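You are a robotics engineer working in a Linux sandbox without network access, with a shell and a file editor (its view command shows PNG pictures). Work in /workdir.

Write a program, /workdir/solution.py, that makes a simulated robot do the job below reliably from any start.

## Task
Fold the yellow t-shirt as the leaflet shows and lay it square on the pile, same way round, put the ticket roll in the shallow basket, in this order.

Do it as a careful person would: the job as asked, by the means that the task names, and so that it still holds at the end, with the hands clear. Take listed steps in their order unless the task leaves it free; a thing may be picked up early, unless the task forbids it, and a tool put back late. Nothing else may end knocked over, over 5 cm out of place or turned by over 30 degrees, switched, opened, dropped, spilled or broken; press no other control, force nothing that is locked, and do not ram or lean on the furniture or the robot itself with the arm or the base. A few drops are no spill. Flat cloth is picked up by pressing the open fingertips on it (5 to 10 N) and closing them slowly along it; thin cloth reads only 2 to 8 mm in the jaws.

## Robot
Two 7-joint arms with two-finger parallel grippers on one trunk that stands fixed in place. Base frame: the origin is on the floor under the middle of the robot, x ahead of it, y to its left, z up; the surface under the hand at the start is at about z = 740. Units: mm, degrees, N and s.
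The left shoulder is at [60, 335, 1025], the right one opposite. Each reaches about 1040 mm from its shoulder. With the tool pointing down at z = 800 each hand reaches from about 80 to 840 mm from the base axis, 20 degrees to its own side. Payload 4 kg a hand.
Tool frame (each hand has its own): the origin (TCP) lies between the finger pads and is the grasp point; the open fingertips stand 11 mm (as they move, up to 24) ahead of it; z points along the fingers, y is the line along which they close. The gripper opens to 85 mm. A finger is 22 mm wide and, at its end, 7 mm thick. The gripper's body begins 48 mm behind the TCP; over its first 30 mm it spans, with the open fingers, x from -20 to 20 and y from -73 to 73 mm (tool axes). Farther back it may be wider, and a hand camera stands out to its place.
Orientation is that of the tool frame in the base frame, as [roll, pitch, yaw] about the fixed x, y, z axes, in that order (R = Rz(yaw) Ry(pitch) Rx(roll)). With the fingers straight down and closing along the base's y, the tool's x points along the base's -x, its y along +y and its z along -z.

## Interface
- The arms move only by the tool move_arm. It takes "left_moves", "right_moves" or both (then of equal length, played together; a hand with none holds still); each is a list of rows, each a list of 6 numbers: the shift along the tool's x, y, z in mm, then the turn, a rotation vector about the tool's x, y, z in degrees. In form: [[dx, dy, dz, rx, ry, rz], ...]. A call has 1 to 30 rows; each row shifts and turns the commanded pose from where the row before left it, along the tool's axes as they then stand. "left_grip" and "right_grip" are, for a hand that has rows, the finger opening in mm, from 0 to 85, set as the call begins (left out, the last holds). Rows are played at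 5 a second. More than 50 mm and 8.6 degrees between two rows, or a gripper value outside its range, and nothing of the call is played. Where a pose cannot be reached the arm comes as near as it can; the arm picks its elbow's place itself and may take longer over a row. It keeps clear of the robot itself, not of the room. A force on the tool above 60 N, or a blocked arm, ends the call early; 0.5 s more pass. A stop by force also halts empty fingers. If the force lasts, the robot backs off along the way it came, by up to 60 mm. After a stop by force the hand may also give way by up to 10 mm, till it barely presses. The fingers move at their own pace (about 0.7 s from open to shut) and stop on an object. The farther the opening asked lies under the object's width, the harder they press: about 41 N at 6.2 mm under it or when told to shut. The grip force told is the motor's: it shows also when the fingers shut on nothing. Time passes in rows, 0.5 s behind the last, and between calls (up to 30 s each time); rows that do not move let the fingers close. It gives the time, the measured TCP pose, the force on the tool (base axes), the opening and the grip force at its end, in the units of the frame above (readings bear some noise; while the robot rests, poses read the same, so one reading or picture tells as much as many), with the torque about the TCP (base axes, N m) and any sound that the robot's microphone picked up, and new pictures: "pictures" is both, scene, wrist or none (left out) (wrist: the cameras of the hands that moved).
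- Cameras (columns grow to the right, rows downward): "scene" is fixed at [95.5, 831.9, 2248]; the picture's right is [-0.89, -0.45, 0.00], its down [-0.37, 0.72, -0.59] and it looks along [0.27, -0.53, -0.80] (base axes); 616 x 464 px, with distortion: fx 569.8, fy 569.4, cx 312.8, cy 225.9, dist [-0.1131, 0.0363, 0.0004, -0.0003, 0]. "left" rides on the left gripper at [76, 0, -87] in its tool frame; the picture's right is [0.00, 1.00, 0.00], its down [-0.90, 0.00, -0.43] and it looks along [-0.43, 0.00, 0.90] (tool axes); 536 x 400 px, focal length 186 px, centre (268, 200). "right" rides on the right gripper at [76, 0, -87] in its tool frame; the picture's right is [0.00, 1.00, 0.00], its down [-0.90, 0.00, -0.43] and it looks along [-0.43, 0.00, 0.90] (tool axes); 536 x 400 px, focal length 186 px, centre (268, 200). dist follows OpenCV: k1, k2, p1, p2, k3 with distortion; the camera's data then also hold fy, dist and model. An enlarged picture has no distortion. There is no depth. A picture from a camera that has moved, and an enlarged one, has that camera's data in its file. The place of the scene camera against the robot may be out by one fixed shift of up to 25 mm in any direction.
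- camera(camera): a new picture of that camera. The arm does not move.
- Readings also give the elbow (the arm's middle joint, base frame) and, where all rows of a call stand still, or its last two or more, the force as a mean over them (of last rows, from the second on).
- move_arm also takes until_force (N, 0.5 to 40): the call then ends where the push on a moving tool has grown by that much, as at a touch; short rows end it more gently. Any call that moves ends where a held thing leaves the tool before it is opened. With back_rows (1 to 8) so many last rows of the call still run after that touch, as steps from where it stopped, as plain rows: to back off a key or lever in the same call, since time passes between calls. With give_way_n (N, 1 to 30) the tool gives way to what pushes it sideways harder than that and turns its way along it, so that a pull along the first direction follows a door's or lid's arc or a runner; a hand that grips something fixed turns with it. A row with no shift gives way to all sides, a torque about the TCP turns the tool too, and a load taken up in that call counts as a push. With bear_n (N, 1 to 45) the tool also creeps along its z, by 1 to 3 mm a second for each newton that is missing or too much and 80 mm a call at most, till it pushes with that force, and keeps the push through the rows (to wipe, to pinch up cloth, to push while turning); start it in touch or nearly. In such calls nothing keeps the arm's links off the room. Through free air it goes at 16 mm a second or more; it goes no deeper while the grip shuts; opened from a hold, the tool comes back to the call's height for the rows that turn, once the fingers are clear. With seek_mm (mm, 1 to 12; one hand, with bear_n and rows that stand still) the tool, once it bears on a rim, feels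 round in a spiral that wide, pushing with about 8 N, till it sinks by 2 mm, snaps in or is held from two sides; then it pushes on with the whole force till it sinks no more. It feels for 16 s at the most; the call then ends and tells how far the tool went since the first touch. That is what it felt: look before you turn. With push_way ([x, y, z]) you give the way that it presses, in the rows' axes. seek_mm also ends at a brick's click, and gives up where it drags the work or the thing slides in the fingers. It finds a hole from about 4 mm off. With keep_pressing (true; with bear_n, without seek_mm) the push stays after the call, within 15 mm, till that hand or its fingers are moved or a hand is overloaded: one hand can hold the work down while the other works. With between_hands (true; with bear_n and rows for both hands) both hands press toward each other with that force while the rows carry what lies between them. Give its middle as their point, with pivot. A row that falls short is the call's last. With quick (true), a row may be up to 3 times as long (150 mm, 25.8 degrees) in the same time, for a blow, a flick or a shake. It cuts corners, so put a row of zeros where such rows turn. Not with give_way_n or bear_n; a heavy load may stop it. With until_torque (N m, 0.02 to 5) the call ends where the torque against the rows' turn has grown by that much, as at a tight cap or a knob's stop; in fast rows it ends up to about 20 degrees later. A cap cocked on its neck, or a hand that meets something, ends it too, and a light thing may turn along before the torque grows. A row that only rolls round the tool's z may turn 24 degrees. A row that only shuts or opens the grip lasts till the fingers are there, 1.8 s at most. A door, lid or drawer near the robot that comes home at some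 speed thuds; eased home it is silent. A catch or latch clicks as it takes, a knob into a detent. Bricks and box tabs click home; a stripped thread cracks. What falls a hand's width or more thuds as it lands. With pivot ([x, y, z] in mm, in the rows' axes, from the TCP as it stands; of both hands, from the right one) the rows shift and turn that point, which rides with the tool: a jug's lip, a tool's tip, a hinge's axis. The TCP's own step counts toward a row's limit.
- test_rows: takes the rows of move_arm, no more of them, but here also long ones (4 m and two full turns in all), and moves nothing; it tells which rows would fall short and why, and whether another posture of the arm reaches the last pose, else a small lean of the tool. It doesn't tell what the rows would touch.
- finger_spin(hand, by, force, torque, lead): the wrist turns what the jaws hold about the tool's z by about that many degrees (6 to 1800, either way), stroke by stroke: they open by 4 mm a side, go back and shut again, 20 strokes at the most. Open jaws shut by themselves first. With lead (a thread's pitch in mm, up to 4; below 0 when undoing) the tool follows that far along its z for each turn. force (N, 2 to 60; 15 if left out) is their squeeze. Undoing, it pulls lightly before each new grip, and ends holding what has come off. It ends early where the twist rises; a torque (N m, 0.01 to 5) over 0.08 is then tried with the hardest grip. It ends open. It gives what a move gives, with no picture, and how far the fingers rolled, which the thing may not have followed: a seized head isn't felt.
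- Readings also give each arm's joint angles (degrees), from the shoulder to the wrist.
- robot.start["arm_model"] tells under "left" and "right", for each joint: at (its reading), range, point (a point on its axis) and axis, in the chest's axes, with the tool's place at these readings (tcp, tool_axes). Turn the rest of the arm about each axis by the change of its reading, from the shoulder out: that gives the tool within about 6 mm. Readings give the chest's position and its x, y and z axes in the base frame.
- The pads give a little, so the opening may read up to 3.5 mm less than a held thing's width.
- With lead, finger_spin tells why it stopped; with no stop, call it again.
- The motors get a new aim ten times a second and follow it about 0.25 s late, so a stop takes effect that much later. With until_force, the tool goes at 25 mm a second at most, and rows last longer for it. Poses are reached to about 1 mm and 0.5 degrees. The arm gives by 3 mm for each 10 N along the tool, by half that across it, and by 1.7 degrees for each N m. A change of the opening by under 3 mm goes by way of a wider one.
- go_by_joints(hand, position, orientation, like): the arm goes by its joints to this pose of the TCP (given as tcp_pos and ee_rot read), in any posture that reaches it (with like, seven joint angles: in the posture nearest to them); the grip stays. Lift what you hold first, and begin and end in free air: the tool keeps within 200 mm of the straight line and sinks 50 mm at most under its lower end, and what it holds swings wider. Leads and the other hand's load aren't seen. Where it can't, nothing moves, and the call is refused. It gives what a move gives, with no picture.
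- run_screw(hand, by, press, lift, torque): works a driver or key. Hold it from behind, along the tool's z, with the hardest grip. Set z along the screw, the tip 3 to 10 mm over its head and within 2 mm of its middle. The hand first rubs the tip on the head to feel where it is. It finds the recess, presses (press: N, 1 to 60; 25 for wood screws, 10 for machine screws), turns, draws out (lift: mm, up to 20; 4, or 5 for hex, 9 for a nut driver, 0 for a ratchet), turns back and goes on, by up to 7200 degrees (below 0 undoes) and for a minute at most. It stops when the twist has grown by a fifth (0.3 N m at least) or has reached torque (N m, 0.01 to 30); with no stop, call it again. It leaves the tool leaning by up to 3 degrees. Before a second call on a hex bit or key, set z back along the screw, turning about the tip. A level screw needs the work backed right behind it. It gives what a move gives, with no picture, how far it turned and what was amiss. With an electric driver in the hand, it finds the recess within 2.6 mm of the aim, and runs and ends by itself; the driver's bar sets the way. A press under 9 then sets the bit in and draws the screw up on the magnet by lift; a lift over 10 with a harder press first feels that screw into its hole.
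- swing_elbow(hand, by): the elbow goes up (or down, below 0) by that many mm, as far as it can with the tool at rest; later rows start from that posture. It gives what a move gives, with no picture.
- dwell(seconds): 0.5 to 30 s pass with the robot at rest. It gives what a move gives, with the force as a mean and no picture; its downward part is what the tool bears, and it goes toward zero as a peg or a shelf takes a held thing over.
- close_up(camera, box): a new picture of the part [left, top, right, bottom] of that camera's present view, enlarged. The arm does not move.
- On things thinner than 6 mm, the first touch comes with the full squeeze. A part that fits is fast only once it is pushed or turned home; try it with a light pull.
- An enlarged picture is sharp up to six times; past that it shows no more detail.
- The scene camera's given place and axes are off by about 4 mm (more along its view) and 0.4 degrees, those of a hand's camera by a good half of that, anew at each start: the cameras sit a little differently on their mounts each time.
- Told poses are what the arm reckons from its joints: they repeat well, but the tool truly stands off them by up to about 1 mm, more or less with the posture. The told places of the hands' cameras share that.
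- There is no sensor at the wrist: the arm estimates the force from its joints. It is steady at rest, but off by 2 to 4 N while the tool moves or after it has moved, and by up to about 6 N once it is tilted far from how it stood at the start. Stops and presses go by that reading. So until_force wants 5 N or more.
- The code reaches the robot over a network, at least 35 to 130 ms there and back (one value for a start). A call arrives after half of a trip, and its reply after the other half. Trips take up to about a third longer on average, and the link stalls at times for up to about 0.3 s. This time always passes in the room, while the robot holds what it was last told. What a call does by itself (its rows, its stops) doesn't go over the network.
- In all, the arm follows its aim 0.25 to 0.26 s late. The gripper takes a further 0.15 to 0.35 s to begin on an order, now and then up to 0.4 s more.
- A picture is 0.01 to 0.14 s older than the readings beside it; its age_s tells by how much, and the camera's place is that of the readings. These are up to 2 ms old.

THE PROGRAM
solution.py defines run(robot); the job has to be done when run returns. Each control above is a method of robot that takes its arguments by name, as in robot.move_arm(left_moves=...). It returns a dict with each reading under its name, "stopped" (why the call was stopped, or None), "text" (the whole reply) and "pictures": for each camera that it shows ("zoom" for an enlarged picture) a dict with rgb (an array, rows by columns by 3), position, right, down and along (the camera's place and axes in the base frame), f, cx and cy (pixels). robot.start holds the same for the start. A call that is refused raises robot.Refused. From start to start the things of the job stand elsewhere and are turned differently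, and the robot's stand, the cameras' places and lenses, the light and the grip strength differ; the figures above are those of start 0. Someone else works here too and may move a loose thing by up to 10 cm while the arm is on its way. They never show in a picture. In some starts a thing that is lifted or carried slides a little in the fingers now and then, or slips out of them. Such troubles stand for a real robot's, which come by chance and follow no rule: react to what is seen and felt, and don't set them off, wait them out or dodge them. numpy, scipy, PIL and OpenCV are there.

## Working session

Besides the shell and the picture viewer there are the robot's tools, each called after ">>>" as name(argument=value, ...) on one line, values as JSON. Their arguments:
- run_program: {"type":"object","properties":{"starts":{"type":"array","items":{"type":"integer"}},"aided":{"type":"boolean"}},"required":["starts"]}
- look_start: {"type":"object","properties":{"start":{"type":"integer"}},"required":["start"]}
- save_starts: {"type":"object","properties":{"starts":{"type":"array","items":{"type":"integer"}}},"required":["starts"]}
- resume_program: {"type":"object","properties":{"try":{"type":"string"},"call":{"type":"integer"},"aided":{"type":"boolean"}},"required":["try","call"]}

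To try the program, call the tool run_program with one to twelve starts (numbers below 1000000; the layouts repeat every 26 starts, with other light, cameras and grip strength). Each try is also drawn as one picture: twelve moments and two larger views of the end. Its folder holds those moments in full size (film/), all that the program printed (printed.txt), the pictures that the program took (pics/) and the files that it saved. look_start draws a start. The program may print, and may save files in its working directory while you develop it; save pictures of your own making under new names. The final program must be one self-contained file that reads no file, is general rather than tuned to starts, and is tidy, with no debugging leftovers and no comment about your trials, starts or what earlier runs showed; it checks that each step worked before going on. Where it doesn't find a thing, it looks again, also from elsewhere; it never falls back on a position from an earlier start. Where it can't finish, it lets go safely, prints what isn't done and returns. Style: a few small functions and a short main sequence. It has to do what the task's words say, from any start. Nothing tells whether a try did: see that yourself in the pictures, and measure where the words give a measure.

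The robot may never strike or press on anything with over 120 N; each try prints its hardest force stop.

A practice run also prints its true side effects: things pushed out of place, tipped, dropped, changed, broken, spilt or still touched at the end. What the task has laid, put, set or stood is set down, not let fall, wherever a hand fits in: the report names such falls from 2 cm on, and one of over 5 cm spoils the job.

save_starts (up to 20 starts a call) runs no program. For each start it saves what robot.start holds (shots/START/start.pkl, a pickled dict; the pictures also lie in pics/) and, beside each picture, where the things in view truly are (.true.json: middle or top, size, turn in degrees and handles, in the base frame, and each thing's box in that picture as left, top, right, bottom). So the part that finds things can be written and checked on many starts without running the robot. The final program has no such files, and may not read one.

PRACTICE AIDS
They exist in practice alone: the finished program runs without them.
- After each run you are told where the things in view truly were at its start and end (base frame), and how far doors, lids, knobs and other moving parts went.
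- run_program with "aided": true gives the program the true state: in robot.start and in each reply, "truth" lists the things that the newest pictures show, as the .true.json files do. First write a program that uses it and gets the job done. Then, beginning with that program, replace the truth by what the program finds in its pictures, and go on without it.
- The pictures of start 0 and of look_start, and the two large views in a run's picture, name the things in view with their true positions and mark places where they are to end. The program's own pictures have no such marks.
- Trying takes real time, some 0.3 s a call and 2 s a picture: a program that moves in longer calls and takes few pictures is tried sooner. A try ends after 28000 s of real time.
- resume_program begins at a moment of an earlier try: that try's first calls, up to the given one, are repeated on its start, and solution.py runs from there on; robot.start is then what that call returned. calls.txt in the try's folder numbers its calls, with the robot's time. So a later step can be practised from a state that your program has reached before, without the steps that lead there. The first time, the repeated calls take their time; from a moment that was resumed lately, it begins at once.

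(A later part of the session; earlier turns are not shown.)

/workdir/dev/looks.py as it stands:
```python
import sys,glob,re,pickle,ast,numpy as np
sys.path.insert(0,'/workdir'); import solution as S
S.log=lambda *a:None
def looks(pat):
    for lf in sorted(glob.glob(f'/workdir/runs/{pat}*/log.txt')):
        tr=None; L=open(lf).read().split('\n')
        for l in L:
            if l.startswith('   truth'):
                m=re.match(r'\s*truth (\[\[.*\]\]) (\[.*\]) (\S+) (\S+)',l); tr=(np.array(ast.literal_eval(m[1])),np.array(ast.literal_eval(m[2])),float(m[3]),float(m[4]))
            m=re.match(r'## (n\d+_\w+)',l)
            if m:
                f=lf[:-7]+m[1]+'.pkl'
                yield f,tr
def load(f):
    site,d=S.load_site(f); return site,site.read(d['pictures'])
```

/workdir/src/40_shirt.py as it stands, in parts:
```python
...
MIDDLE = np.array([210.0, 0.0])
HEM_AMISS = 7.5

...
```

```bash
cd /workdir && cat src/70_fold.py src/80_roll.py src/90_main.py src/99_dev.py
```

```text
# ---------------------------------------------------------------- folding

FOLDED = np.array([224, 180])


def swing(arms, crease, flights, parts):
    """Carry a flap over its crease, a frame that points into the flap, slackly enough not to drag the rest.

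    A flight is the point that a hand holds, the length of cloth that the bends take up, and its last height and lean.
    """
    stops = []
    for part in parts:
        stop, leans = {}, {}
        for hand, (point, loss, height, lean) in flights.items():
            radius, along = to_frame(crease, point)
            travel = 2 * radius - loss
            stop[hand] = np.r_[to_table(crease, (radius - part * travel, along)),
                               travel * min(0.8 * part, 0.36, 0.9 * (1 - part)) + part * height + 3]
            leans[hand] = arms.pose[hand][4:] + min(1.3 * part, 1) * (lean - arms.pose[hand][4:])
        stops.append(carrying(arms, stop, leans=leans))
    carry(arms, *stops, step=32)


def fold_side(arms, site, seen, frame, side, distance):
    """Fold a side over onto the back by its seams, with the sleeve folded back on it; the hand of that side takes the hem."""
    near, far = HANDS[::-side]
    cloth = GRID[seen.cloth & seen.known & (site.room > 8) & (GRID[..., 0] > site.edge + 8)]
    along, across = (to_frame(frame, cloth) * [1, side]).T
    hem = corner_of(cloth, frame[2], side, (16, 5))
    best = np.argmin(along + 3 * abs(across - 180) + 20 * np.maximum(sample(seen.outside, cloth) + 12, 0))
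    log("## fold_side", frame, side, distance, to_frame(frame, [cloth[best], hem]).ravel())  # DEV
    crease = np.r_[to_table(frame, (0, side * distance)), frame[2] + side * 90]
    pinch(arms, {near: (cloth[best], frame[2] + 72 * side), far: (hem, crease[2])}, swivel=75)
    flights = {near: (cloth[best], 30, 14, (8, 40 * side)), far: (hem, 10, 10, (0, 40 * side))}
    swing(arms, crease, flights, (0.2, 0.45, 0.6, 0.8, 1))
    release(arms, HANDS)


def inspect(arms, site, facing, shortest, longest):
    """The rectangle of the folded cloth, pointing about this way, if it is square, of the right width and of such a length."""
    seen = site.look(arms)
    box = square_in(seen.cloth, facing)
    note("box", seen, box=box, bulge=round(box.bulge), dent=round(box.dent))  # DEV
    if not (shortest < box.size[0] < longest and abs(box.size[1] - FOLDED[1]) < 22 and box.bulge < 24 and box.dent < 32):
        raise Mishap("a fold did not come out square")
    return box


def fold_sides(arms, site, seen, body):
    """Fold both sides in, the second so as to make up for the first, and give the rectangle of the strip that is left."""
    frame, half = body.frame, FOLDED[1] / 2
    fold_side(arms, site, seen, frame, 1, half)
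    seen = site.look(arms)
    rim = to_frame(frame, rim_of(seen.cloth))
    slope, offset = np.polyfit(*rim[(abs(rim[:, 0] - 310) < 80) & (rim[:, 1] < 0)].T, 1)
    frame = np.r_[to_table(frame, (0, offset + body.width / 2)), frame[2] + angle_of((1, slope))]
    rim = to_frame(frame, rim_of(seen.cloth))
    surplus = np.median(rim[(abs(rim[:, 0] - 220) < 60) & (rim[:, 1] > 0), 1]) - half
    note("side", seen, fit=(surplus, frame))  # DEV
    if abs(surplus) > 28 or abs(slope) > 0.2:
        raise Mishap("the first side did not fold over")
    fold_side(arms, site, seen, frame, -1, half - surplus / 2)
    return inspect(arms, site, frame[2], 300, LENGTH + 25)


def far_points(site, box, inset):
    """Where the hands take the far edge of folded cloth: near its corners, this far in from it."""
    along, across = to_frame(box.frame, GRID[box.cloth & (site.room > 8)]).T
    end = across[along > box.size[0] / 2 - 35]
    return {hand: to_table(box.frame, (along[abs(across - y) < 4].max() - inset, y))
            for hand, y in zip(HANDS, [end.max() - 22, end.min() + 22])}


def collar_beyond(arms, crease):
    """How far the collar lies from the crease, as seen past the fingers while they hold the hem over it."""
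    along, across = np.moveaxis(to_frame(crease, GRID), -1, 0)
    window = (abs(across) < 80) & (abs(along + FOLDED[0]) < 60)
    cloth = np.any([plan(arms.picture(hand), 4, lowest=1).yellow for hand in HANDS], 0)
    cloth = grow(grow(cloth & window, -3), 3)
    return -np.sort(along[cloth])[20] if area(cloth) > 400 else FOLDED[0]


def fold_hem(arms, site, strip):
    """Fold the hem up to the collar, first drawing that onto the table if it hangs over. Gives the rectangle of the result."""
    facing, points = strip.frame[2], far_points(site, strip, 22)
    collar = to_table(strip.frame, (strip.size[0] / 2 - LENGTH, 0))
    pinch(arms, {hand: (point, facing) for hand, point in points.items()}, layers=3, leans=APART)
    if pull := max(site.edge + 20 - collar[0], 0):
        carry(arms, carrying(arms, {hand: np.r_[point + 0.55 * pull * heading(facing), pull + 15] for hand, point in points.items()}))
    crease = np.r_[collar + (pull + FOLDED[0]) * heading(facing), facing]
    flights = {hand: (point + pull * heading(facing), 25, 28, (30, -10 * SIDE[hand])) for hand, point in points.items()}
    swing(arms, crease, flights, (0.3, 0.45, 0.6, 0.72))
    slid = (FOLDED[0] - collar_beyond(arms, crease)) * heading(facing)
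    log("## slid", slid, "pull", pull)  # DEV
    swing(arms, crease + [*slid, 0], {hand: (point + slid, *rest) for hand, (point, *rest) in flights.items()}, (0.86, 1))
    release(arms, HANDS, away=-8 * heading(facing))
    return inspect(arms, site, facing, FOLDED[0] - 30, FOLDED[0] + 12)


def lay_on_pile(arms, site, folded):
    """Lift the shirt by its fold and lay it on the pile collar first, which turns it over."""
    site.pile = locate(arms, "right", find_pile, "pile", site.pile)
    arms.relief = site.relief()
    pile, facing, points = site.pile.frame, folded.frame[2], far_points(site, folded, 8)
    far = np.linalg.norm(pile[:2] - SHOULDER["left"][:2]) > 1030
    leans = {"left": (0, -45 if far else -27), "right": (0, 0)}
    pinch(arms, {hand: (point, facing) for hand, point in points.items()}, layers=5, leans=leans, either_way=False)
    middle, span = np.mean(list(points.values()), 0), np.linalg.norm(points["left"] - points["right"])
    lift = [abreast(middle - back * heading(facing), height, span, facing) for back, height in [(50, 90), (110, 275)]]
    descent = [abreast(to_table(pile, (FOLDED[0] / 2 - back, 0)), PILE_HEIGHT + height, span, pile[2] - 180)
               for back, height in [(205, 235), (178, 158), (87, 55), (22, 14)]]
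    turns, tipped = dict.fromkeys(HANDS, wrap(pile[2] - 180 - facing)), {hand: np.add(lean, (15, 0)) for hand, lean in leans.items()}
    carry(arms, *[carrying(arms, stop, leans=leans) for stop in lift], *[carrying(arms, stop, turns, tipped) for stop in descent], step=32)
    release(arms, HANDS, away=10 * heading(pile[2]))


def lies_on_pile(arms, site):
    """Whether the shirt lies on the pile with its print up in the middle and nothing standing out."""
    pile = site.pile
    arms.stand({**hover("left", (500, site.centre[1] + 170)), **hover("right", pile.frame, 290)})
    picture = arms.picture("right", corners_of(pile, 55))
    view = plan(picture, PILE_HEIGHT + 20)
    cloth = max(blobs(view.yellow, 500), key=lambda patch: area(patch & draw(corners_of(pile))))
    overhang = (abs(to_frame(pile.frame, GRID[cloth])) - PILE_SIZE / 2).max()
    printed = to_frame(pile.frame, GRID[cloth & view.pink])
    DEV.seen = dict(views=[view], pictures=[picture])  # DEV
    note("pile", SimpleNamespace(cloth=cloth), pile=pile, overhang=round(overhang), printed=(len(printed) * 4, None), at=printed.mean(0), ext=np.percentile(to_frame(pile.frame, GRID[cloth]), [0, 5, 95, 100], axis=0).T.ravel())  # DEV
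    return overhang < 24 and area(cloth & view.pink) > 1200 and abs(printed.mean(0)).max() < 24


def fold_and_stack(arms, site):
    """Spread, fold and stack the shirt, beginning again whenever a step has not worked."""
    on_pile = False
    for _ in range(8):
        try:
            if on_pile:
                take_off_pile(arms, site)
            folded = fold_hem(arms, site, fold_sides(arms, site, *spread_out(arms, site)))
            lay_on_pile(arms, site, folded)
            if lies_on_pile(arms, site):
                pat(arms, site)  # DEV
                return
            on_pile = True
        except Mishap as mishap:
            log("!! MISHAP", mishap)  # DEV
            on_pile = isinstance(mishap, NotOnTable)
            lower(arms, site)
    raise Trouble("the shirt did not come out neatly folded")

# ---------------------------------------------------------------- the ticket roll

ROLL_GRASP_HEIGHT = 10


def reaching(hand, point, lean):
    """A pose with the finger pads round a roll at this point, leaning by so much, if possible away from the shoulder."""
    for swivel in (0, 15, -15, 30, -30, 45, -45, 60, -60):
        yaw = angle_of(point - SHOULDER[hand][:2]) + swivel
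        pose = {hand: np.r_[point + 12 * np.sin(np.radians(lean)) * heading(yaw), ROLL_GRASP_HEIGHT, yaw, lean * heading(yaw)]}
        if arm_shape(hand, np.array([pose[hand], raised(pose, 100)[hand]]))[0].max() < 6:
            return pose
    return None


def route(site):
    """The hand that takes the roll to the basket, and its poses at the roll, halfway and at the basket."""
    roll, basket = site.roll.frame[:2], site.basket.frame[:2]
    halfway = np.array([site.centre[0] + 40, 0.75 * roll[1] + 0.25 * basket[1]])
    for lean in range(24, 58, 3):
        for hand in HANDS[::-1]:
            if all(poses := [reaching(hand, point, lean) for point in (roll, halfway, basket)]):
                return hand, poses
    raise Trouble("no hand reaches both the ticket roll and the basket")


def set_down(arms, place):
    """Lower the roll until it touches. False if it met something higher up than the table or the basket's floor."""
    arms.move(shifted(place, z=-3), step=5, until_force=6)
    return all(arms.pose[hand][2] < pose[2] + 14 for hand, pose in place.items())


def move_roll(arms, hand, grasp, halfway, place):
    """Carry the roll low over the table and set it down in the basket, or halfway if the basket's rim is in the way."""
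    def held():
        return abs(arms.width(hand) - ROLL_WIDTH) < 6

    arms.move(raised(grasp, 110), shifted(grasp, z=30), opening=80)
    if arms.move(grasp, step=5, until_force=8):
        arms.grip([hand], ROLL_WIDTH - 8)
    if held() and arms.move(shifted(grasp, z=20), *[raised(pose, 85) for pose in (grasp, halfway, place)], shifted(place, z=70)):
        if not set_down(arms, place) and held():
            arms.move(raised(place, 85), raised(halfway, 85))
            set_down(arms, halfway)
    elif held():
        set_down(arms, shifted({hand: arms.pose[hand]}, z=ROLL_GRASP_HEIGHT - arms.pose[hand][2]))
    arms.grip([hand], 80)
    arms.move(shifted({hand: arms.pose[hand]}, z=35), raised({hand: arms.pose[hand]}, 100))


def put_roll_away(arms, site):
    """Put the roll in the basket, looking afresh each time, until it is seen lying there."""
    for _ in range(6):
        site.roll = site.roll or search(arms, "right", find_roll, "ticket roll", site.pile.frame[:2] + [150, 0])
        hand = route(site)[0]
        other = OTHER[hand]
        arms.stand(hover(other, (430, 620 * SIDE[other])))
        site.basket = locate(arms, hand, find_basket, "basket", site.basket)
        if (inside := find_roll(site.basket.picture)) and np.all(abs(to_frame(site.basket.frame, inside.frame[:2])) < BASKET_SIZE / 2):
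            return
        site.roll = locate(arms, hand, find_roll, "ticket roll", site.roll)
        log("## roll", site.roll.frame, site.roll.size)  # DEV
        arms.relief = site.relief(without=[site.roll, site.basket])
        if route(site)[0] == hand:
            move_roll(arms, hand, *route(site)[1])
    raise Trouble("the ticket roll could not be put in the basket")


# ---------------------------------------------------------------- the job

def run(robot):
    arms, site = Arms(robot), None
    undone = ["the shirt is not folded on the pile", "the ticket roll is not in the basket"]
    try:
        site = Site(arms)
        take_from_basket(arms, site)
        fold_and_stack(arms, site)
        undone.pop(0)
        put_roll_away(arms, site)
    except (Trouble, robot.Refused) as trouble:
        log(traceback.format_exc())  # DEV
        print(f"Not done: {' and '.join(undone)} ({trouble}).")
        with suppress(Trouble, robot.Refused):
            if site:
                lower(arms, site)
            arms.stand({hand: hover(hand, (470, 335 * SIDE[hand]))[hand] for hand in HANDS})


# ================= development only
import os, pickle, time, sys, traceback
np.set_printoptions(precision=1, suppress=True, linewidth=200)
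DEV = SimpleNamespace(n=0, t0=time.time(), site=None, k=0, maxlooks=99, bare=0, maxbare=5, lifted=0, limit=3300)
def log(*a): print(*a, file=open('log.txt', 'a'))
def show(name, seen, lines=(), pts=()):
    a, b = (seen.views + seen.views)[:2]; w = (a.seen * 1. + b.seen)[..., None]
    im = ((a.rgb * 1. + b.rgb) / np.maximum(w, 1)).astype('u1')[:, :, ::-1]
    im = cv2.resize(np.clip(im * (170 / max(np.percentile(im[a.seen], 75), 1)), 0, 255).astype('u1'), None, fx=2, fy=2)
    P = lambda p: np.round(np.asarray(p) - ORIGIN + .5).astype(np.int32)
    for c in cv2.findContours(seen.cloth.astype('u1'), 0, 1)[0]: cv2.polylines(im, [c * 2], True, (0, 0, 0), 1)
    for l, c in lines: cv2.polylines(im, [P(l)], True, c, 1)
    for p in pts: cv2.circle(im, tuple(map(int, P(p))), 4, (255, 0, 255), -1)
    c = GRID[seen.cloth].mean(0); y = int(np.clip(c[1] + 1000, 330, 1670)); x = int(DEV.site.edge - 200)
    cv2.imwrite(name + '.png', im[y - 330:y + 330, x:x + 520].transpose(1, 0, 2)[::-1, ::-1])
def note(name, seen, **k):
    seen.__dict__.update(DEV.seen); DEV.k += 1; n = f'n{DEV.n:03d}_{name}'; lines = []
    if 'hem' in k: k['hem'] = k['hem'] and f"{DEV.amiss:.0f}@{k['hem']:.0f}"; DEV.bare += 1
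    log('##', n, 'area', area(seen.cloth), 'up' * bool(getattr(seen, 'face_up', 0)), {a: (round(b[0], 3), b[1]) if isinstance(b, tuple) else (b.frame, b.size) if hasattr(b, 'frame') else b for a, b in k.items()})
    for (a, b), c in zip(k.items(), [(0, 200, 0), (0, 0, 255), (255, 0, 0)]):
        if isinstance(b, tuple) and b[1] is not None: lines += [(to_table(b[1], OUTLINE), c)]
        elif hasattr(b, 'frame'): lines.append((corners_of(b), c))
    show(n, seen, lines)
    pickle.dump(dict(pictures=seen.pictures, k=k, site={a: getattr(DEV.site, a) for a in ('basket', 'pile', 'roll', 'edge', 'leaflet')}), open(n + '.pkl', 'wb'))
    if DEV.k >= DEV.maxlooks or (name == 'bare' and not k['hem'] and DEV.bare >= DEV.maxbare): raise StopIteration
_update = Site.update
def update(self):
    DEV.site = self; _update(self)
    log('## site', self.basket.frame, self.pile.frame, self.pile.size, self.roll and self.roll.frame, self.edge, self.leaflet, 'spread', self.spread)
Site.update = update
def load_site(f):
    d = pickle.load(open(f, 'rb')); s = Site.__new__(Site); s.__dict__.update(d['site']); s.update(); return s, d
def resume(robot, f):
    r = robot.camera(camera='left'); p = dict(r['pictures']); r = robot.camera(camera='right'); p.update(r['pictures']); robot.start = {**robot.dwell(seconds=0.5), 'pictures': p}
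    arms = Arms(robot); site, _ = load_site('/workdir/runs/' + f); arms.relief = site.relief(); return arms, site
def snap(arms, name):
    ims = [arms.picture(h)['rgb'][90:400, 100:436, ::-1] for h in HANDS]
    cv2.imwrite(f'n{DEV.n:03d}_{name}.png', np.hstack(ims))
def pat(arms, site):
    pile = site.pile.frame; arms.relief = site.relief(without=[site.pile])
    for along in (-30, 15, 65):
        pose = choose({'right': options('right', [*to_table(pile, (along, 0)), PILE_HEIGHT - 6], [pile[2] - 180], level=True)})
        arms.move(shifted(pose, z=80), shifted(pose, z=35)); arms.move(pose, step=5, until_force=8)
        arms.move(shifted({'right': arms.pose['right']}, z=70))
    lies_on_pile(arms, site)
def ticket(n):
    for i in range(99):
        try: os.mkdir(f'/tmp/tk_{n}_{i}'); return i
        except FileExistsError: pass
class Rec:
    def __init__(s, r): s.r = r; s.start = r.start; s.Refused = r.Refused
    def __getattr__(s, name):
        def f(**k):
            if time.time() - DEV.t0 > DEV.limit: raise StopIteration
            n = getattr(s.r, name)(**k); DEV.n += 1
            who = '>'.join(x.name for x in traceback.extract_stack()[-5:-1] if x.name not in ('move', 'run', 'picture', '<module>'))
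            if name == 'move_arm':
                log(f"{DEV.n} [{time.time()-DEV.t0:.0f}|{n['clock']}] {who}", *[f"{h[0]}{np.round(n[h+'_tcp_pos']).astype(int)}{np.round(DEV.arms_measure(n, h)[3:]).astype(int)} F{np.round(n[h+'_ft_force']).astype(int)} w{n[h+'_grip_width']}" for h in HANDS if h + '_moves' in k], n['stopped'] or '', f'GUARD {DEV.lifted:.0f}' * bool(DEV.lifted),
                    *['!! ' + l[:200] for l in n['text'].split('\n') if not l.startswith(('left_', 'right_', 'clock', 'chest')) and 'joints allow' not in l and l])
            DEV.lifted = 0
            print(DEV.n, *[np.round(n[h + k]).astype(int).tolist() for h in HANDS for k in ('_joint angles', '_elbow') if h + k in n], file=open('joints.txt', 'a'))
            for t in n.get('truth', []):
                if t['name'] == 'yellow t-shirt' and t['own_corners'] != getattr(DEV, 'tc', 0): DEV.tc = t['own_corners']; log('   truth', np.array(t['own_corners'], int).tolist(), t['neck'], t['lies_open'], t['top_z'])
            return n
        return f
def _measure(n, h):
    a = Arms.__new__(Arms); a.reply = n; return a.measured(h)
DEV.arms_measure = _measure
_run = run
def run(robot):
    if robot.start['clock'] > 0 and 'experiment' not in globals(): return print(time.ctime())
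    log('## began', time.ctime())
    try: (experiment if 'experiment' in globals() else _run)(Rec(robot))
    except StopIteration: pass
    except Exception: log(traceback.format_exc()); print(traceback.format_exc()[-400:])
```

```bash
cd /workdir && sed -i 's/^HEM_AMISS = 7.5/HEM_AMISS = 7.0/' src/40_shirt.py && ./build.sh && grep -n "out of reach" -B6 -A2 /tmp/mocklog15.txt | cut -c1-260; cat mockall.sh; cat dev/mock.py | head -150
```

```text
126-129 [29|208.5] fold_and_stack>pat r[ 327 -109  800][8 0 0] F[0 0 0] w85.0  
127-130 [29|209.6] fold_and_stack>pat r[ 327 -109  870][8 0 0] F[0 0 0] w85.0  
128-131 [29|211.3] pat>lies_on_pile>stand l[ 435  385 1114][0 0 0] F[0 0 0] w85.0 r[ 327 -100 1054][0 0 0] F[0 0 0] w85.0  
129-## n132_pile area 41032.0  {'pile': (array([ 391.7, -100.2,  188.1]), array([220.5, 182.3])), 'overhang': 18, 'printed': (2740, None), 'at': array([-0.1, -0. ]), 'ext': array([-127.8, -116.2,   88.2,  100.7,  -90.4,  -81. ,   81. ,   90.7])}
130-133 [29|214.4] put_roll_away>stand r[ 365 -620 1114][0 0 0] F[0 0 0] w85.0  
131-134 [29|216.9] put_roll_away>locate>stand l[ 334  735 1054][0 0 0] F[0 0 0] w85.0  
132:136 [29|221.0] put_roll_away>locate>stand l[ 624   49 1058][ 3 12 -9] F[0 0 0] w85.0   !! left out of reach row 0 14 3 [175 -62  77  59  76  99 -62]
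133:137 [29|221.9] locate>stand l[ 644   44 1063][  6  13 -11] F[0 0 0] w85.0   !! left out of reach row 0 26 6 [175 -54  94  56  62  88 -60]
#!/bin/bash
cd /workdir; export OMP_NUM_THREADS=1 OPENBLAS_NUM_THREADS=1
(M=b python3 dev/mock.py 0 1 5 6 8 9 & python3 dev/mock.py 12 15 17 18 19 21; wait) 2>&1 | cut -c1-300 | tail -30
"""Kinematic mock: real arm model, ideal shirt drawn as flat polygons. usage: mock.py start [...]"""
import sys,os,json,time; sys.path[:0]=['/workdir','/workdir/dev']
import numpy as np,cv2,kin,solution as S
from scipy.spatial.transform import Rotation as Rot
from scipy.spatial.distance import cdist
LAY={0:((460,148,-102),(451,-505,196),(785,-459),290,(654,-108,-10)),1:((486,384,-90),(489,-315,188),(735,-332),290,(750,60,6)),
5:((523,93,-121),(541,-553,210),(743,-547),340,(800,-200,0)),6:((629,359,-117),(582,-335,183),(780,-265),390,(844,78,12)),8:((540,227,-89),(481,-388,215),(705,-381),290,(756,-95,5)),
9:((459,107,-97),(458,-502,168),(563,-680),290,(750,-190,-10)),12:((627,152,-55),(570,-680,190),(779,-462),390,(860,-230,0)),15:((399,735,-106),(392,-100,188),(719,-46),240,(642,391,-5)),
17:((464,391,-108),(430,-425,180),(617,-170),290,(711,90,2)),18:((488,194,-112),(435,-590,184),(756,-443),290,(729,-166,2)),19:((481,459,-99),(464,-292,157),(748,-164),290,(713,166,16)),21:((454,466,-62),(441,-305,186),(634,-263),290,(672,111,2))}
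def rect(f,a,b): return S.to_table(np.array(f,float),np.array([[1,1],[1,-1],[-1,-1],[-1,1]])*[a/2,b/2])
def disc(c,r): return np.array([c+r*S.heading(a) for a in range(0,360,20)])
class Mock(kin.Dry):
    def __init__(s,i):
        s.L=LAY[i]; s.shirt=None; s.gap=1e9; s.bad=[]; s.roll=np.array(s.L[2],float); s.extra=[]; super().__init__(i)
        for h in S.HANDS: s.start['pictures'][h]=s.render(h)
    def read(s,text=''):
        d=super().read(text); pts=[]
        for h,a in s.arm.items():
            d[h+'_ft_force']=[0,0,0]
        if len(s.bad)>1: raise StopIteration
        if text: s.bad.append(text.strip()+f'@{S.DEV.n+1}')
        return d
    def move_arm(s,**k):
        hs=[h for h in S.HANDS if h+'_moves' in k]; n=len(k[hs[0]+'_moves']); assert 0<n<=30
        for h in hs:
            r=np.array(k[h+'_moves']); q=3 if k.get('quick') else 1; assert len(r)==n and np.linalg.norm(r[:,:3],axis=1).max()<=50*q and np.linalg.norm(r[:,3:],axis=1).max()<=8.6*q,(np.linalg.norm(r[:,:3],axis=1).max(),np.linalg.norm(r[:,3:],axis=1).max())
        json.dumps(k)
        for i in range(n):
            d=super().move_arm(**{**k,**{h+'_moves':k[h+'_moves'][i:i+1] for h in hs}}); s.t-=.7
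            pts=[]
            for h,a in s.arm.items():
                p,R,P,_=a.fk(a.q); t=p+24*R[:,2]
                pts.append([t-b*R[:,2] for b in(15,70,130,200,270,334)]+[t-115*R[:,2]+75*R[:,0],t-185*R[:,2]+55*R[:,0]]+[P[5]+f*(P[3]-P[5]) for f in(.25,.5,.75,1)]+[P[3]+f*(P[1]-P[3]) for f in(.2,.4,.6)])
            g=(cdist(*pts)-S.GIRTH-S.GIRTH[:,None]).min()
            if g<s.gap and s.shirt is not None: s.gap=g; s.gapat=S.DEV.n+1
            if d['text']: break
            if 'until_force' in k and len(hs)==2 and np.linalg.norm(np.subtract(d['left_tcp_pos'],d['right_tcp_pos']))>s.taut: d['stopped']='force'; break
        s.t+=.7
        return d
    def render(s,h,box=None):
        a=s.arm[h]; p,R,_,_=a.fk(a.q); c=dict(position=p+R@[76,0,-87],right=R[:,1],down=R@[-.9025,0,-.4307],along=R@[-.4307,0,.9025],f=185.6,cx=268.,cy=200.)
        if box:
            assert box[2]>box[0]+8 and box[3]>box[1]+8
            k=min(536/(box[2]-box[0]),400/(box[3]-box[1])); c.update(f=185.6*k,cx=268+k*(268-(box[0]+box[2])/2),cy=200+k*(200-(box[1]+box[3])/2))
        im=np.full((400,536,3),80,'u1')
        def poly(P,z,col):
            d=np.c_[P,np.full(len(P),740+z)]-c['position']; w=np.maximum(d@c['along'],20)
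            cv2.fillPoly(im,[(np.c_[d@c['right']/w*c['f']+c['cx']-.5,d@c['down']/w*c['f']+c['cy']-.5]*16).astype('i4')],col,shift=4)
        B,P,r,e,l=s.L; Y=(180,140,30); K=(200,90,120)
        for x in range(e+50,e+700,100):
            for y in range(int(P[1])-250,B[1]+200,100): poly(rect((x,y,0),100,100),0,(180,178,170))
        for y in(-133,0,133): poly(rect(np.r_[S.to_table(np.array(l,float),(44,y)),l[2]],60,50),68,Y)
        poly(rect(B,236,206),60,(40,70,130)); poly(disc(s.roll,26),26,K)
        for f,z in [(P,36)]+s.extra:
            poly(rect(f,218,180),z,Y); poly(disc(S.to_table(np.array(f,float),(18,0)),30),z,K); poly(rect(np.r_[S.to_table(np.array(f,float),(65,0)),f[2]],30,8),z,(220,220,220))
        if s.shirt is None: poly(disc(np.array(B[:2]),65),20,Y); poly(disc(S.to_table(np.array(B,float),(-75,-12)),22),20,Y)
        else:
            for q in s.shirt: poly(np.maximum(q,[e,-9999]),4,Y)
            if s.stitch is not None: poly(S.to_table(s.stitch,[(415,-150),(415,150),(418,150),(418,-150)]),4,(120,95,20))
        c['rgb']=im; return c
    def camera(s,camera): return {**s.read(),'pictures':{camera:s.render(camera)}}
    def close_up(s,camera,box): return {**s.read(),'pictures':{'zoom':s.render(camera,box)}}
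os.makedirs('/tmp/mock'+os.environ.get('M',''),exist_ok=True); os.chdir('/tmp/mock'+os.environ.get('M',''))
orig={}
def after(name,fn):
    if not hasattr(S,name): return
    f=orig.setdefault(name,getattr(S,name))
    def g(*a,**k): r=f(*a,**k); fn(*a,**k); return r
    setattr(S,name,g)
for i in map(int,sys.argv[1:] or LAY):
    os.system('rm -f log.txt n*.png n*.pkl'); m=Mock(i); S.DEV.n=S.DEV.k=S.DEV.bare=0; m.stage=0; m.taut=490
    exec(open('/workdir/dev/mockhooks.py').read())
    t=time.process_time(); S.run(m); os.system(f'cp log.txt /tmp/mocklog{i}.txt'); print(i,'calls',S.DEV.n,'time',round(m.t),'gap',round(m.gap),'@',m.gapat,m.bad,'spread',S.DEV.site.spread,'cpu',round(time.process_time()-t))
```

```bash
cd /workdir && sed -i 's/maxbare=5, lifted=0, limit=3300/maxbare=9, lifted=0, limit=3900/' src/99_dev.py && ./build.sh && cat sm && cat lg
```

```text
#!/bin/bash
# sm RUN [width]: summary of events
for d in /workdir/runs/$1*; do echo "== ${d##*_}"; grep -e '^## n' -e '^## open' -e MISHAP -e '!! ' -e Error -e '^## slid' $d/log.txt | grep -v -e 'as much as was asked' -e 'stops so far' -e '_bare' | sed "s/array//g; s/np.float[0-9]*//g; s/area [0-9.]*//; s/[(){}']//g; s/  */ /g; s/\[ /[/g; s/ *, */,/g; s/^## //; s/^\([0-9]*\) \[[0-9|.]*\] \([a-z_>]*\) .*!!/\1 \2/; s/\([0-9][0-9][0-9]\)\.[0-9]*/\1/g; s/\(\.[0-9]\)[0-9]*/\1/g; s/hand out of reach,approached as far as the arm can://; s/hem: \([0-9.inf]*\),[^]]*\]/hem \1/" | cut -c1-${2:-130}; done
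#!/bin/bash
# lg run|file from to [width]
f=/workdir/runs/$1/log.txt; [ -f "$1" ] && f=$1
awk -v a=$2 -v b=$3 '/^[0-9]+ /{n=$1} n>=a&&n<=b' $f | head -70 | sed 's/array//g; s/np.float[0-9]*//g; s/  */ /g; s/\[ /[/g; s/the force on the tool//; s/\.0\([],]\)/\1/g; s/, /,/g; s/!! stops so far.*//; s/[a-z_]*>\([a-z_]*>[a-z_]*\)/\1/; s/F\[0 0 0\]//g' | cut -c1-${4:-190}
```

>>> run_program(starts=[26,3,4,7,41,38], aided=true)

```text
start 26: the program ran to its end; ended at 265 s after 128 calls; force stops 0; side effects: none; picture: runs/027_start26/film.png
truly, at the start (base frame, mm): yellow t-shirt middle [469.0, 145.0, 782.0], its own corners (two of the hem, then the upper outer ends) [[444.0, 116.0, 746.0], [467.0, 170.0, 745.0], [464.0, 233.0, 745.0], [504.0, 85.0, 745.0]], the middle of its top edge [469.0, 191.0, 796.0], 18% lying open; ticket roll middle [785.0, -459.0, 755.0], turned 9.0 degrees; shallow basket middle [460.0, 148.0, 770.0], turned -102.0 degrees; folded yellow t-shirt middle [451.0, -505.0, 771.0], turned -74.0 degrees; folded yellow t-shirt middle [460.0, -493.0, 750.0], turned -76.0 degrees; raffle lollipop carton middle [780.0, 225.0, 890.0], turned -92.0 degrees
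truly, at the end (base frame, mm): yellow t-shirt middle [447.0, -506.0, 795.0], its own corners (two of the hem, then the upper outer ends) [[474.0, -437.0, 793.0], [500.0, -522.0, 783.0], [523.0, -555.0, 782.0], [494.0, -477.0, 783.0]], the middle of its top edge [566.0, -477.0, 763.0], 30% lying open; ticket roll middle [459.0, 151.0, 759.0], turned 69.0 degrees; shirt basket top [460.0, 148.0, 744.0], turned -102.0 degrees; shallow basket middle [460.0, 148.0, 770.0], turned -102.0 degrees; raffle lollipop carton middle [780.0, 225.0, 890.0], turned -92.0 degrees

start 3: the program ran to its end; ended at 283 s after 156 calls; force stops 0; side effects: none; picture: runs/027_start3/film.png
truly, at the start (base frame, mm): yellow t-shirt middle [519.0, 344.0, 782.0], its own corners (two of the hem, then the upper outer ends) [[495.0, 314.0, 746.0], [516.0, 369.0, 745.0], [511.0, 431.0, 745.0], [557.0, 285.0, 745.0]], the middle of its top edge [518.0, 389.0, 796.0], 18% lying open; ticket roll middle [749.0, -233.0, 755.0], turned -117.0 degrees; shallow basket middle [510.0, 346.0, 770.0], turned -100.0 degrees; raffle lollipop carton middle [780.0, 425.0, 890.0], turned -92.0 degrees; raffle lollipop carton middle [780.0, 425.0, 790.0], turned -88.0 degrees
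truly, at the end (base frame, mm): yellow t-shirt middle [546.0, 5.0, 745.0], its own corners (two of the hem, then the upper outer ends) [[419.0, 250.0, 742.0], [674.0, 197.0, 750.0], [740.0, -108.0, 772.0], [300.0, -85.0, 741.0]], the middle of its top edge [542.0, -186.0, 742.0], 92% lying open; ticket roll middle [749.0, -233.0, 755.0], turned -117.0 degrees; shirt basket top [514.0, 357.0, 744.0], turned -99.0 degrees; folded yellow t-shirt middle [439.0, -361.0, 771.0], turned -97.0 degrees; folded yellow t-shirt middle [449.0, -364.0, 750.0], turned -100.0 degrees; shallow basket middle [514.0, 357.0, 770.0], turned -99.0 degrees; raffle lollipop carton middle [780.0, 425.0, 890.0], turned -92.0 degrees
Not done: the shirt is not folded on the pile and the ticket roll is not in the basket (the shirt did not come out neatly folded).

start 4: the program ran to its end; ended at 384 s after 176 calls; force stops 0; side effects: none; picture: runs/027_start4/film.png
truly, at the start (base frame, mm): yellow t-shirt middle [565.0, 362.0, 782.0], its own corners (two of the hem, then the upper outer ends) [[551.0, 326.0, 746.0], [555.0, 385.0, 745.0], [532.0, 444.0, 745.0], [619.0, 317.0, 745.0]], the middle of its top edge [551.0, 405.0, 796.0], 18% lying open; ticket roll middle [775.0, -379.0, 755.0], turned 168.0 degrees; shallow basket middle [556.0, 362.0, 770.0], turned -83.0 degrees
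truly, at the end (base frame, mm): yellow t-shirt middle [594.0, -8.0, 758.0], its own corners (two of the hem, then the upper outer ends) [[613.0, -193.0, 741.0], [671.0, -171.0, 742.0], [537.0, 80.0, 744.0], [607.0, 53.0, 741.0]], the middle of its top edge [602.0, 189.0, 766.0], 32% lying open; ticket roll middle [775.0, -379.0, 755.0], turned 168.0 degrees; shirt basket top [556.0, 362.0, 744.0], turned -83.0 degrees; folded yellow t-shirt middle [541.0, -403.0, 771.0], turned -95.0 degrees

start 7: the program ran to its end; ended at 310 s after 147 calls; force stops 0; side effects: none; picture: runs/027_start7/film.png
truly, at the start (base frame, mm): yellow t-shirt middle [505.0, 340.0, 782.0], its own corners (two of the hem, then the upper outer ends) [[489.0, 304.0, 746.0], [496.0, 363.0, 745.0], [476.0, 423.0, 745.0], [556.0, 291.0, 745.0]], the middle of its top edge [493.0, 383.0, 796.0], 17% lying open; ticket roll middle [773.0, -465.0, 755.0], turned -147.0 degrees; shallow basket middle [495.0, 340.0, 770.0], turned -86.0 degrees; raffle lollipop carton middle [780.0, 375.0, 890.0], turned -92.0 degrees; raffle lollipop carton middle [780.0, 375.0, 790.0], turned -88.0 degrees
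truly, at the end (base frame, mm): yellow t-shirt middle [421.0, -495.0, 795.0], its own corners (two of the hem, then the upper outer ends) [[475.0, -443.0, 783.0], [472.0, -539.0, 783.0], [463.0, -548.0, 791.0], [479.0, -409.0, 794.0]], the middle of its top edge [550.0, -485.0, 782.0], 30% lying open; ticket roll middle [490.0, 343.0, 759.0], turned -87.0 degrees; shirt basket top [496.0, 340.0, 744.0], turned -86.0 degrees; shallow basket middle [496.0, 340.0, 770.0], turned -86.0 degrees; raffle lollipop carton middle [780.0, 375.0, 890.0], turned -92.0 degrees

start 41: the program ran to its end; ended at 416 s after 182 calls; force stops 0; side effects: prize tee is still touched; picture: runs/027_start41/film.png
truly, at the start (base frame, mm): yellow t-shirt middle [407.0, 732.0, 782.0], its own corners (two of the hem, then the upper outer ends) [[380.0, 704.0, 746.0], [407.0, 756.0, 745.0], [408.0, 819.0, 745.0], [439.0, 669.0, 745.0]], the middle of its top edge [411.0, 777.0, 796.0], 18% lying open; ticket roll middle [719.0, -46.0, 755.0], turned 128.0 degrees; folded yellow t-shirt middle [392.0, -100.0, 771.0], turned -82.0 degrees; raffle lollipop carton middle [730.0, 775.0, 890.0], turned -92.0 degrees; shallow basket middle [399.0, 735.0, 770.0], turned -106.0 degrees; folded yellow t-shirt middle [404.0, -90.0, 750.0], turned -84.0 degrees; leaflet middle [738.0, 383.0, 873.0], turned -95.0 degrees; raffle lollipop carton middle [730.0, 775.0, 790.0], turned -88.0 degrees
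truly, at the end (base frame, mm): yellow t-shirt middle [385.0, 258.0, 743.0], its own corners (two of the hem, then the upper outer ends) [[574.0, 359.0, 764.0], [573.0, 83.0, 755.0], [218.0, 113.0, 752.0], [306.0, 444.0, 754.0]], the middle of its top edge [209.0, 299.0, 710.0], 84% lying open; ticket roll middle [719.0, -46.0, 755.0], turned 128.0 degrees; shirt basket top [399.0, 735.0, 744.0], turned -106.0 degrees; leaflet middle [738.0, 383.0, 873.0], turned -95.0 degrees; shallow basket middle [399.0, 735.0, 770.0], turned -106.0 degrees; raffle sign middle [839.0, -7.0, 803.0], turned -90.0 degrees; raffle lollipop carton middle [730.0, 775.0, 790.0], turned -88.0 degrees

start 38: the program ran to its end; ended at 382 s after 170 calls; force stops 0; side effects: prize tee is still touched; picture: runs/027_start38/film.png
truly, at the start (base frame, mm): yellow t-shirt middle [635.0, 156.0, 782.0], its own corners (two of the hem, then the upper outer ends) [[640.0, 118.0, 746.0], [616.0, 172.0, 745.0], [567.0, 212.0, 745.0], [704.0, 141.0, 745.0]], the middle of its top edge [602.0, 188.0, 796.0], 18% lying open; ticket roll middle [779.0, -463.0, 755.0], turned 144.0 degrees; shirt basket top [627.0, 152.0, 744.0], turned -55.0 degrees; shallow basket middle [627.0, 152.0, 770.0], turned -55.0 degrees; folded yellow t-shirt middle [575.0, -638.0, 771.0], turned -73.0 degrees
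truly, at the end (base frame, mm): yellow t-shirt middle [693.0, -185.0, 754.0], its own corners (two of the hem, then the upper outer ends) [[722.0, -38.0, 754.0], [734.0, -201.0, 778.0], [529.0, -293.0, 742.0], [625.0, -196.0, 765.0]], the middle of its top edge [726.0, -324.0, 749.0], 34% lying open; ticket roll middle [779.0, -463.0, 755.0], turned 144.0 degrees; shirt basket top [628.0, 152.0, 744.0], turned -55.0 degrees; shallow basket middle [628.0, 152.0, 770.0], turned -55.0 degrees; leaflet middle [949.0, -220.0, 873.0], turned -90.0 degrees; raffle lollipop carton middle [880.0, 225.0, 790.0], turned -88.0 degrees; raffle lollipop carton middle [880.0, 225.0, 890.0], turned -92.0 degrees; raffle lollipop carton middle [1000.0, 225.0, 790.0], turned -88.0 degrees; raffle lollipop carton middle [1000.0, 225.0, 890.0], turned -92.0 degrees
```

```bash
cd /workdir && for d in runs/027_*; do echo "== $d"; grep -e '^## n' -e '^## open' -e MISHAP -e '!! ' -e Error -e '^## slid' -e '^## span' -e '^## trail' $d/log.txt | grep -v -e 'as much as was asked' -e 'stops so far' | sed "s/array//g; s/np.float[0-9]*//g; s/[(){}']//g; s/  */ /g; s/\[ /[/g; s/ *, */,/g; s/^## //; s/\([0-9][0-9][0-9]\)\.[0-9]*/\1/g; s/\(\.[0-9]\)[0-9]*/\1/g; s/namespace//" | cut -c1-120; done
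```

```text
== runs/027_start26
trail [502 -183 -25. ] 195 left: 149
n027_bare area 47564 hem: None
span 471 left: 37.1,right: 42.7
n038_bare area 101852 up hem: 1@-178
n051_spread area 121564 hem: 1@-6,fit: 312,[206,-146,-4.1]
open 0.0 56.0 frame=[206,-146,-4.1],width=312,even=1.0
n061_side area 94244 fit: 2.6,[206,-135,-4.5]
n070_box area 66984 box: [449,-158,-5.7],[370,181],bulge: 16,dent: 16
slid [10.5 -1. ] pull 106
n085_box area 41636 box: [424,-165,-4.4],[220,187],bulge: 14,dent: 13
n098_pile area 38460 pile: [451,-505,197],[217,179 ],overhang: 9,printed: 1928,None,at: [-7.7,-1.1],ext: [-111,-93.6,93.
n109_pile area 38608 pile: [451,-505,197],[217,179 ],overhang: 8,printed: 1644,None,at: [-8.3,-0.3],ext: [-111,-93.8,94.
== runs/027_start3
trail [577 -61.5 10. ] 200 left: 182
n030_bare area 55784 hem: None
span 509 left: -16.0,right: -11.5
n041_bare area 47432 hem: None
span 354 left: -93.0
n052_bare area 116284 hem: 1@73
!! MISHAP the fingers did not get hold of the cloth
n067_bare area 121188 hem: 1@75
!! MISHAP the fingers did not get hold of the cloth
n080_bare area 123604 hem: 1@77
!! MISHAP the fingers did not get hold of the cloth
n093_bare area 125292 hem: 1@77
!! MISHAP the fingers did not get hold of the cloth
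n106_bare area 126740 hem: 1@78
!! MISHAP the fingers did not get hold of the cloth
n119_bare area 128732 hem: 1@79
!! MISHAP the fingers did not get hold of the cloth
n132_bare area 130204 hem: 1@80
!! MISHAP the fingers did not get hold of the cloth
n145_bare area 132536 hem: 1@79
!! MISHAP the fingers did not get hold of the cloth
== runs/027_start38
trail [542 -217 5. ] 200 left: 132
n029_bare area 47888 hem: None
span 486 left: -20.7,right: -7.1
n040_bare area 47844 hem: None
span 341 left: -102
n051_bare area 114824 hem: 3@78
span 282 left: -78.2,right: -78.2
n065_spread area 136448 hem: 1@1,fit: 314,[395,-219,2.6]
open 0.0 28.0 frame=[395,-219,2.6],width=314,even=1.0
n074_side area 101116 fit: -0.6,[395,-211,2.7]
n085_box area 75524 box: [621,-202,-1.4],[413,182],bulge: 12,dent: 20
slid [4.9 -0.1] pull 13.6
n099_box area 39116 box: [511,-194,4.8],[213,183],bulge: 11,dent: 23
n110_pile area 43680 pile: [578,-638,197],[220,181],overhang: 34,printed: 1708,None,at: [-27.5,7.7],ext: [-123,-100,90.7
trail [542 -218 5. ] 200 right: 5.0
n126_bare area 31188 up hem: None
span 385 left: -3.4,right: -12.9
n137_bare area 68624 hem: None
span 343 left: -123
n148_bare area 58924 hem: None
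span 301 left: -92.7
n159_bare area 47720 hem: None
span 320 right: 65.3
n170_bare area 51956 hem: None
== runs/027_start4
trail [602 -42.7 -5. ] 200 left: 150
n029_bare area 44300 hem: None
span 458 left: 3.9,right: 19.5
n040_bare area 46380 up hem: None
span 340 left: -82.1
n051_bare area 118396 hem: 1@74
span 282 left: -77.9,right: -77.9
n065_spread area 140276 hem: None,fit: 312,[366,-4.9,-2.4]
open 0.0 500 frame=[366,-4.9,-2.4],width=312,even=1.0
n076_side area 112252 fit: 6.3,[366,-5.1,-1.4]
n086_box area 76784 box: [598,-14.3,-2. ],[424,179],bulge: 11,dent: 12
slid [-1.4 0.1] pull 31.3
n101_box area 41956 box: [523,-14.6,1.9],[226,184],bulge: 9,dent: 13
n113_pile area 44780 pile: [543,-402,175],[215,179],overhang: 24,printed: 1628,None,at: [-26.5,12. ],ext: [-127,-108,82.
trail [602 -42. 0.] 200 right: 0.0
n128_bare area 22488 up hem: None
span 281 left: 35.5,right: 49.9
n140_bare area 74936 hem: None
span 369 left: -63.5
n151_bare area 63772 hem: None
span 297 left: -93.5
n162_bare area 52076 hem: None
166 [3500|361] draw_over_edge>hold_up>carry l[739 110 840][-94 2 -10] F[-3 -1 -4] w3.6 r[547 -63 853][-6 1 6] F[1 1 1] w
!! MISHAP the cloth slipped or the hands were stopped
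trail [602 -22. 0.] 200 left: 0.0
n176_bare area 44760 hem: None
== runs/027_start41
trail [384 253 0. ] 200 left: 177
n031_bare area 47024 hem: None
span 443 left: -18.0,right: -8.3
n042_bare area 61792 up hem: 1@138
span 281 left: 38.0,right: 38.0
n056_spread area 127492 hem: 1@-5,fit: 308,[169,255,-1.5]
open 0.0 0.0 frame=[169,255,-1.5],width=308,even=1.0
n065_side area 93080 fit: -12.0,[170,264,-1.5]
n075_box area 74032 box: [405,240,2. ],[391,191],bulge: 21,dent: 21
slid [-5.6 -0.2] pull 82.5
84 [2043|178] fold_hem>swing>carry l[369 321 848][92 7 -17] F[0 0 -1] w5.2 r[375 176 843][-88 34 11] F[0 0 2] w4.9 !! ri
85 [2049|179] swing>carry l[352 320 835][92 3 -18] F[0 2 -1] w5.2 r[376 175 843][-88 34 11] F[1 1 0] w4.9 !! right hand 
n091_box area 42256 box: [356,239,8.5],[213,196],bulge: 16,dent: 13
n102_pile area 45048 pile: [392,-95.5,189],[222,183],overhang: 22,printed: 1756,None,at: [8.,-24.2],ext: [-113,-89.8,100
trail [384 254 0. ] 200 right: 0.0
n118_bare area 24492 hem: None
span 316 left: 63.5,right: 95.6
n129_bare area 62680 hem: None
span 321 left: -87.8
n140_bare area 44264 hem: None
span 397 left: -66.0
n151_bare area 61984 hem: None
span 389 right: 114
n162_bare area 133036 up hem: 3@-79
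span 281 left: -104,right: -104
n177_spread area 120204 hem: 2@-9,fit: 304,[166,303,-12.8]
open 40.0 40.0 frame=[166,303,-12.8],width=304,even=1.0
== runs/027_start7
trail [451 -146 0.] 200 left: 158
n027_bare area 55664 hem: None
span 503 left: -18.3,right: -7.5
n038_bare area 59068 hem: None
span 445 left: -85.1
n049_bare area 83764 hem: 2@-153
n062_spread area 131988 hem: 1@1,fit: 308,[229,-179,3.5]
open 0.0 392 frame=[229,-179,3.5],width=308,even=1.0
n071_side area 98268 fit: -1.7,[229,-182,5.4]
n080_box area 68120 box: [470,-158,0.4],[390,174 ],bulge: 15,dent: 11
slid [0.3 0. ] pull 70.3
n094_box area 38588 box: [412,-166,2.8],[215,178],bulge: 9,dent: 13
n106_pile area 41448 pile: [431,-496,183],[217,181],overhang: 9,printed: 1712,None,at: [6.8,-10. ],ext: [-118,-96.2,100,
n117_pile area 41868 pile: [431,-496,183],[217,181],overhang: 10,printed: 1692,None,at: [5.6,-9.5],ext: [-120,-98.4,103,
```

```bash
cd /workdir && cat dev/rv.py && grep -h "_pile" runs/027_*/log.txt | grep '^## n' | sed 's/array//g; s/  */ /g' | cut -c1-260; python3 dev/rv.py 4 380 200 027_start26:n098 027_start26:n109 027_start7:n106 027_start7:n117 027_start38:n110 027_start4:n113 027_start41:n102
```

```text
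"""rv.py cols W R run_start:call ...: plan views round the cloth, any note"""
import sys; sys.path.insert(0,'/workdir/dev')
from looks import *
import cv2,os
os.chdir('/tmp'); cols,W,R=map(int,sys.argv[1:4]); ims=[]
for key in sys.argv[4:]:
    r,n=key.split(':')
    for f,tr in looks(r.replace('_','_start').replace('.','/')):
        if n in os.path.basename(f):
            d=pickle.load(open(f,'rb')); p=d['pictures'][int(os.environ.get('V',-1))]; z=744; k=W/(2*R)
            if 'pile' in f: c=d['site']['pile'].frame[:2]; z=796
            else:
                pts=S.GRID[load(f)[1].cloth]; c=(pts.min(0)+pts.max(0))/2
            a,b=np.meshgrid(R-np.arange(W)/k,R-np.arange(W)/k,indexing='ij'); P=np.dstack([a+c[0],b+c[1],np.full(a.shape,z)])
            u,v=S.project(p,P,9); im=cv2.remap(np.ascontiguousarray(p['rgb'][...,::-1]),u,v,2); im=np.clip(im*(200/np.percentile(im[...,2],90)),0,255).astype('u1')
            q=lambda p:(int((R-(p[1]-c[1]))*k),int((R-(p[0]-c[0]))*k))
            if tr is not None:
                for i,p in enumerate([*tr[0],tr[1]]): cv2.circle(im,q(p),3,[(0,0,255),(0,0,255),(255,0,0),(255,0,0),(255,255,255)][i],-1)
            if 'pile' in f: cv2.polylines(im,[np.array([q(p) for p in S.corners_of(d['site']['pile'])])],True,(0,0,255),1)
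            cv2.putText(im,f.split('start')[1].replace('/n',':')[:-4],(2,13),0,.5,(0,0,255),1); ims.append(im)
while len(ims)%cols: ims.append(ims[0]*0)
cv2.imwrite('/workdir/pics/m.png',np.vstack([np.hstack(ims[i:i+cols]) for i in range(0,len(ims),cols)]))
## n098_pile area 38460.0 {'pile': (([ 451. , -505.4, 197.4]), ([217.1, 179. ])), 'overhang': 9, 'printed': (1928, None), 'at': ([-7.7, -1.1]), 'ext': ([-111.8, -93.6, 93.8, 106. , -99.5, -83.5, 81.2, 93.7])}
## n109_pile area 38608.0 {'pile': (([ 451. , -505.4, 197.4]), ([217.1, 179. ])), 'overhang': 8, 'printed': (1644, None), 'at': ([-8.3, -0.3]), 'ext': ([-111.8, -93.8, 94.8, 107.8, -99.2, -83.4, 80.9, 93.9])}
## n110_pile area 43680.0 {'pile': (([ 578.5, -638.1, 197.9]), ([220.7, 181.1])), 'overhang': 34, 'printed': (1708, None), 'at': ([-27.5, 7.7]), 'ext': ([-123.5, -100. , 90.7, 107.4, -116.1, -87.7, 96.6, 124.6])}
## n113_pile area 44780.0 {'pile': (([ 543.3, -402. , 175.6]), ([215.9, 179.7])), 'overhang': 24, 'printed': (1628, None), 'at': ([-26.5, 12. ]), 'ext': ([-127.7, -108.1, 82.8, 99.3, -115.3, -92.9, 95.2, 112.4])}
## n102_pile area 45048.0 {'pile': (([392.5, -95.5, 189.2]), ([222.4, 183.1])), 'overhang': 22, 'printed': (1756, None), 'at': ([ 8. , -24.2]), 'ext': ([-113.6, -89.8, 100.2, 114.2, -112.6, -96.3, 93.8, 111.9])}
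## n106_pile area 41448.0 {'pile': (([ 431.4, -496. , 183.7]), ([217.2, 181.6])), 'overhang': 9, 'printed': (1712, None), 'at': ([ 6.8, -10. ]), 'ext': ([-118.1, -96.2, 100.8, 114.3, -100.1, -86.6, 82. , 95.7])}
## n117_pile area 41868.0 {'pile': (([ 431.4, -496. , 183.7]), ([217.2, 181.6])), 'overhang': 10, 'printed': (1692, None), 'at': ([ 5.6, -9.5]), 'ext': ([-120.1, -98.4, 103. , 117.3, -98.2, -86.4, 80.2, 93.8])}Traceback (most recent call last):
  File "/workdir/dev/rv.py", line 22, in <module>
    cv2.imwrite('/workdir/pics/m.png',np.vstack([np.hstack(ims[i:i+cols]) for i in range(0,len(ims),cols)]))
                                      ~~~~~~~~~^^^^^^^^^^^^^^^^^^^^^^^^^^^^^^^^^^^^^^^^^^^^^^^^^^^^^^^^^^^^
    return _nx.concatenate(arrs, 0, dtype=dtype, casting=casting)
           ~~~~~~~~~~~~~~~^^^^^^^^^^^^^^^^^^^^^^^^^^^^^^^^^^^^^^^
ValueError: need at least one array to concatenate
```

View /workdir/pics/m.png

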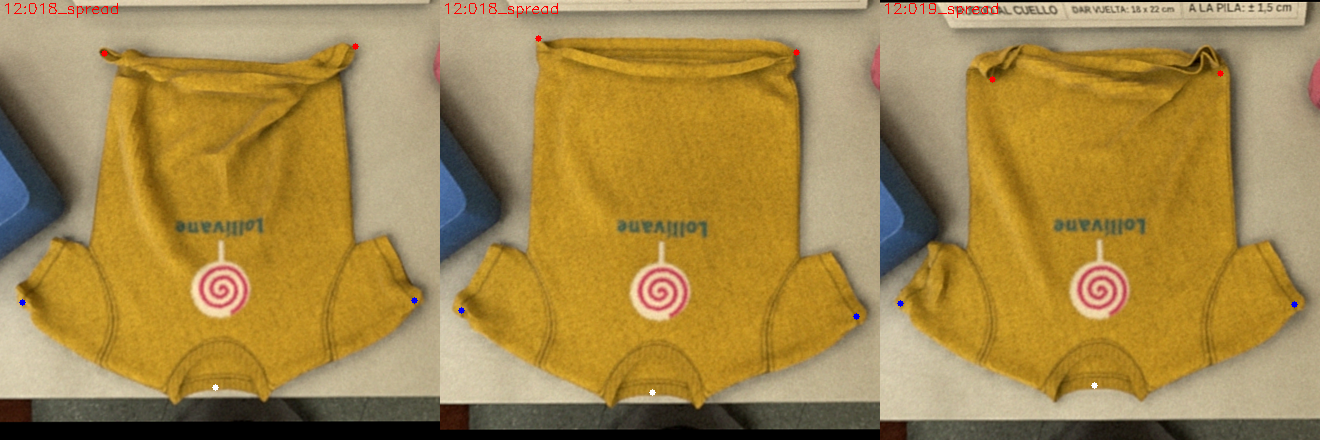

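```bash
cd /workdir && python3 dev/rv.py 5 300 165 027_26:n085 027_7:n094 027_38:n099 027_4:n101 027_41:n091 027_26:n098 027_7:n106 027_38:n110 027_4:n113 027_41:n102 027_26:n109 027_7:n117
```

```text
(no output)
```

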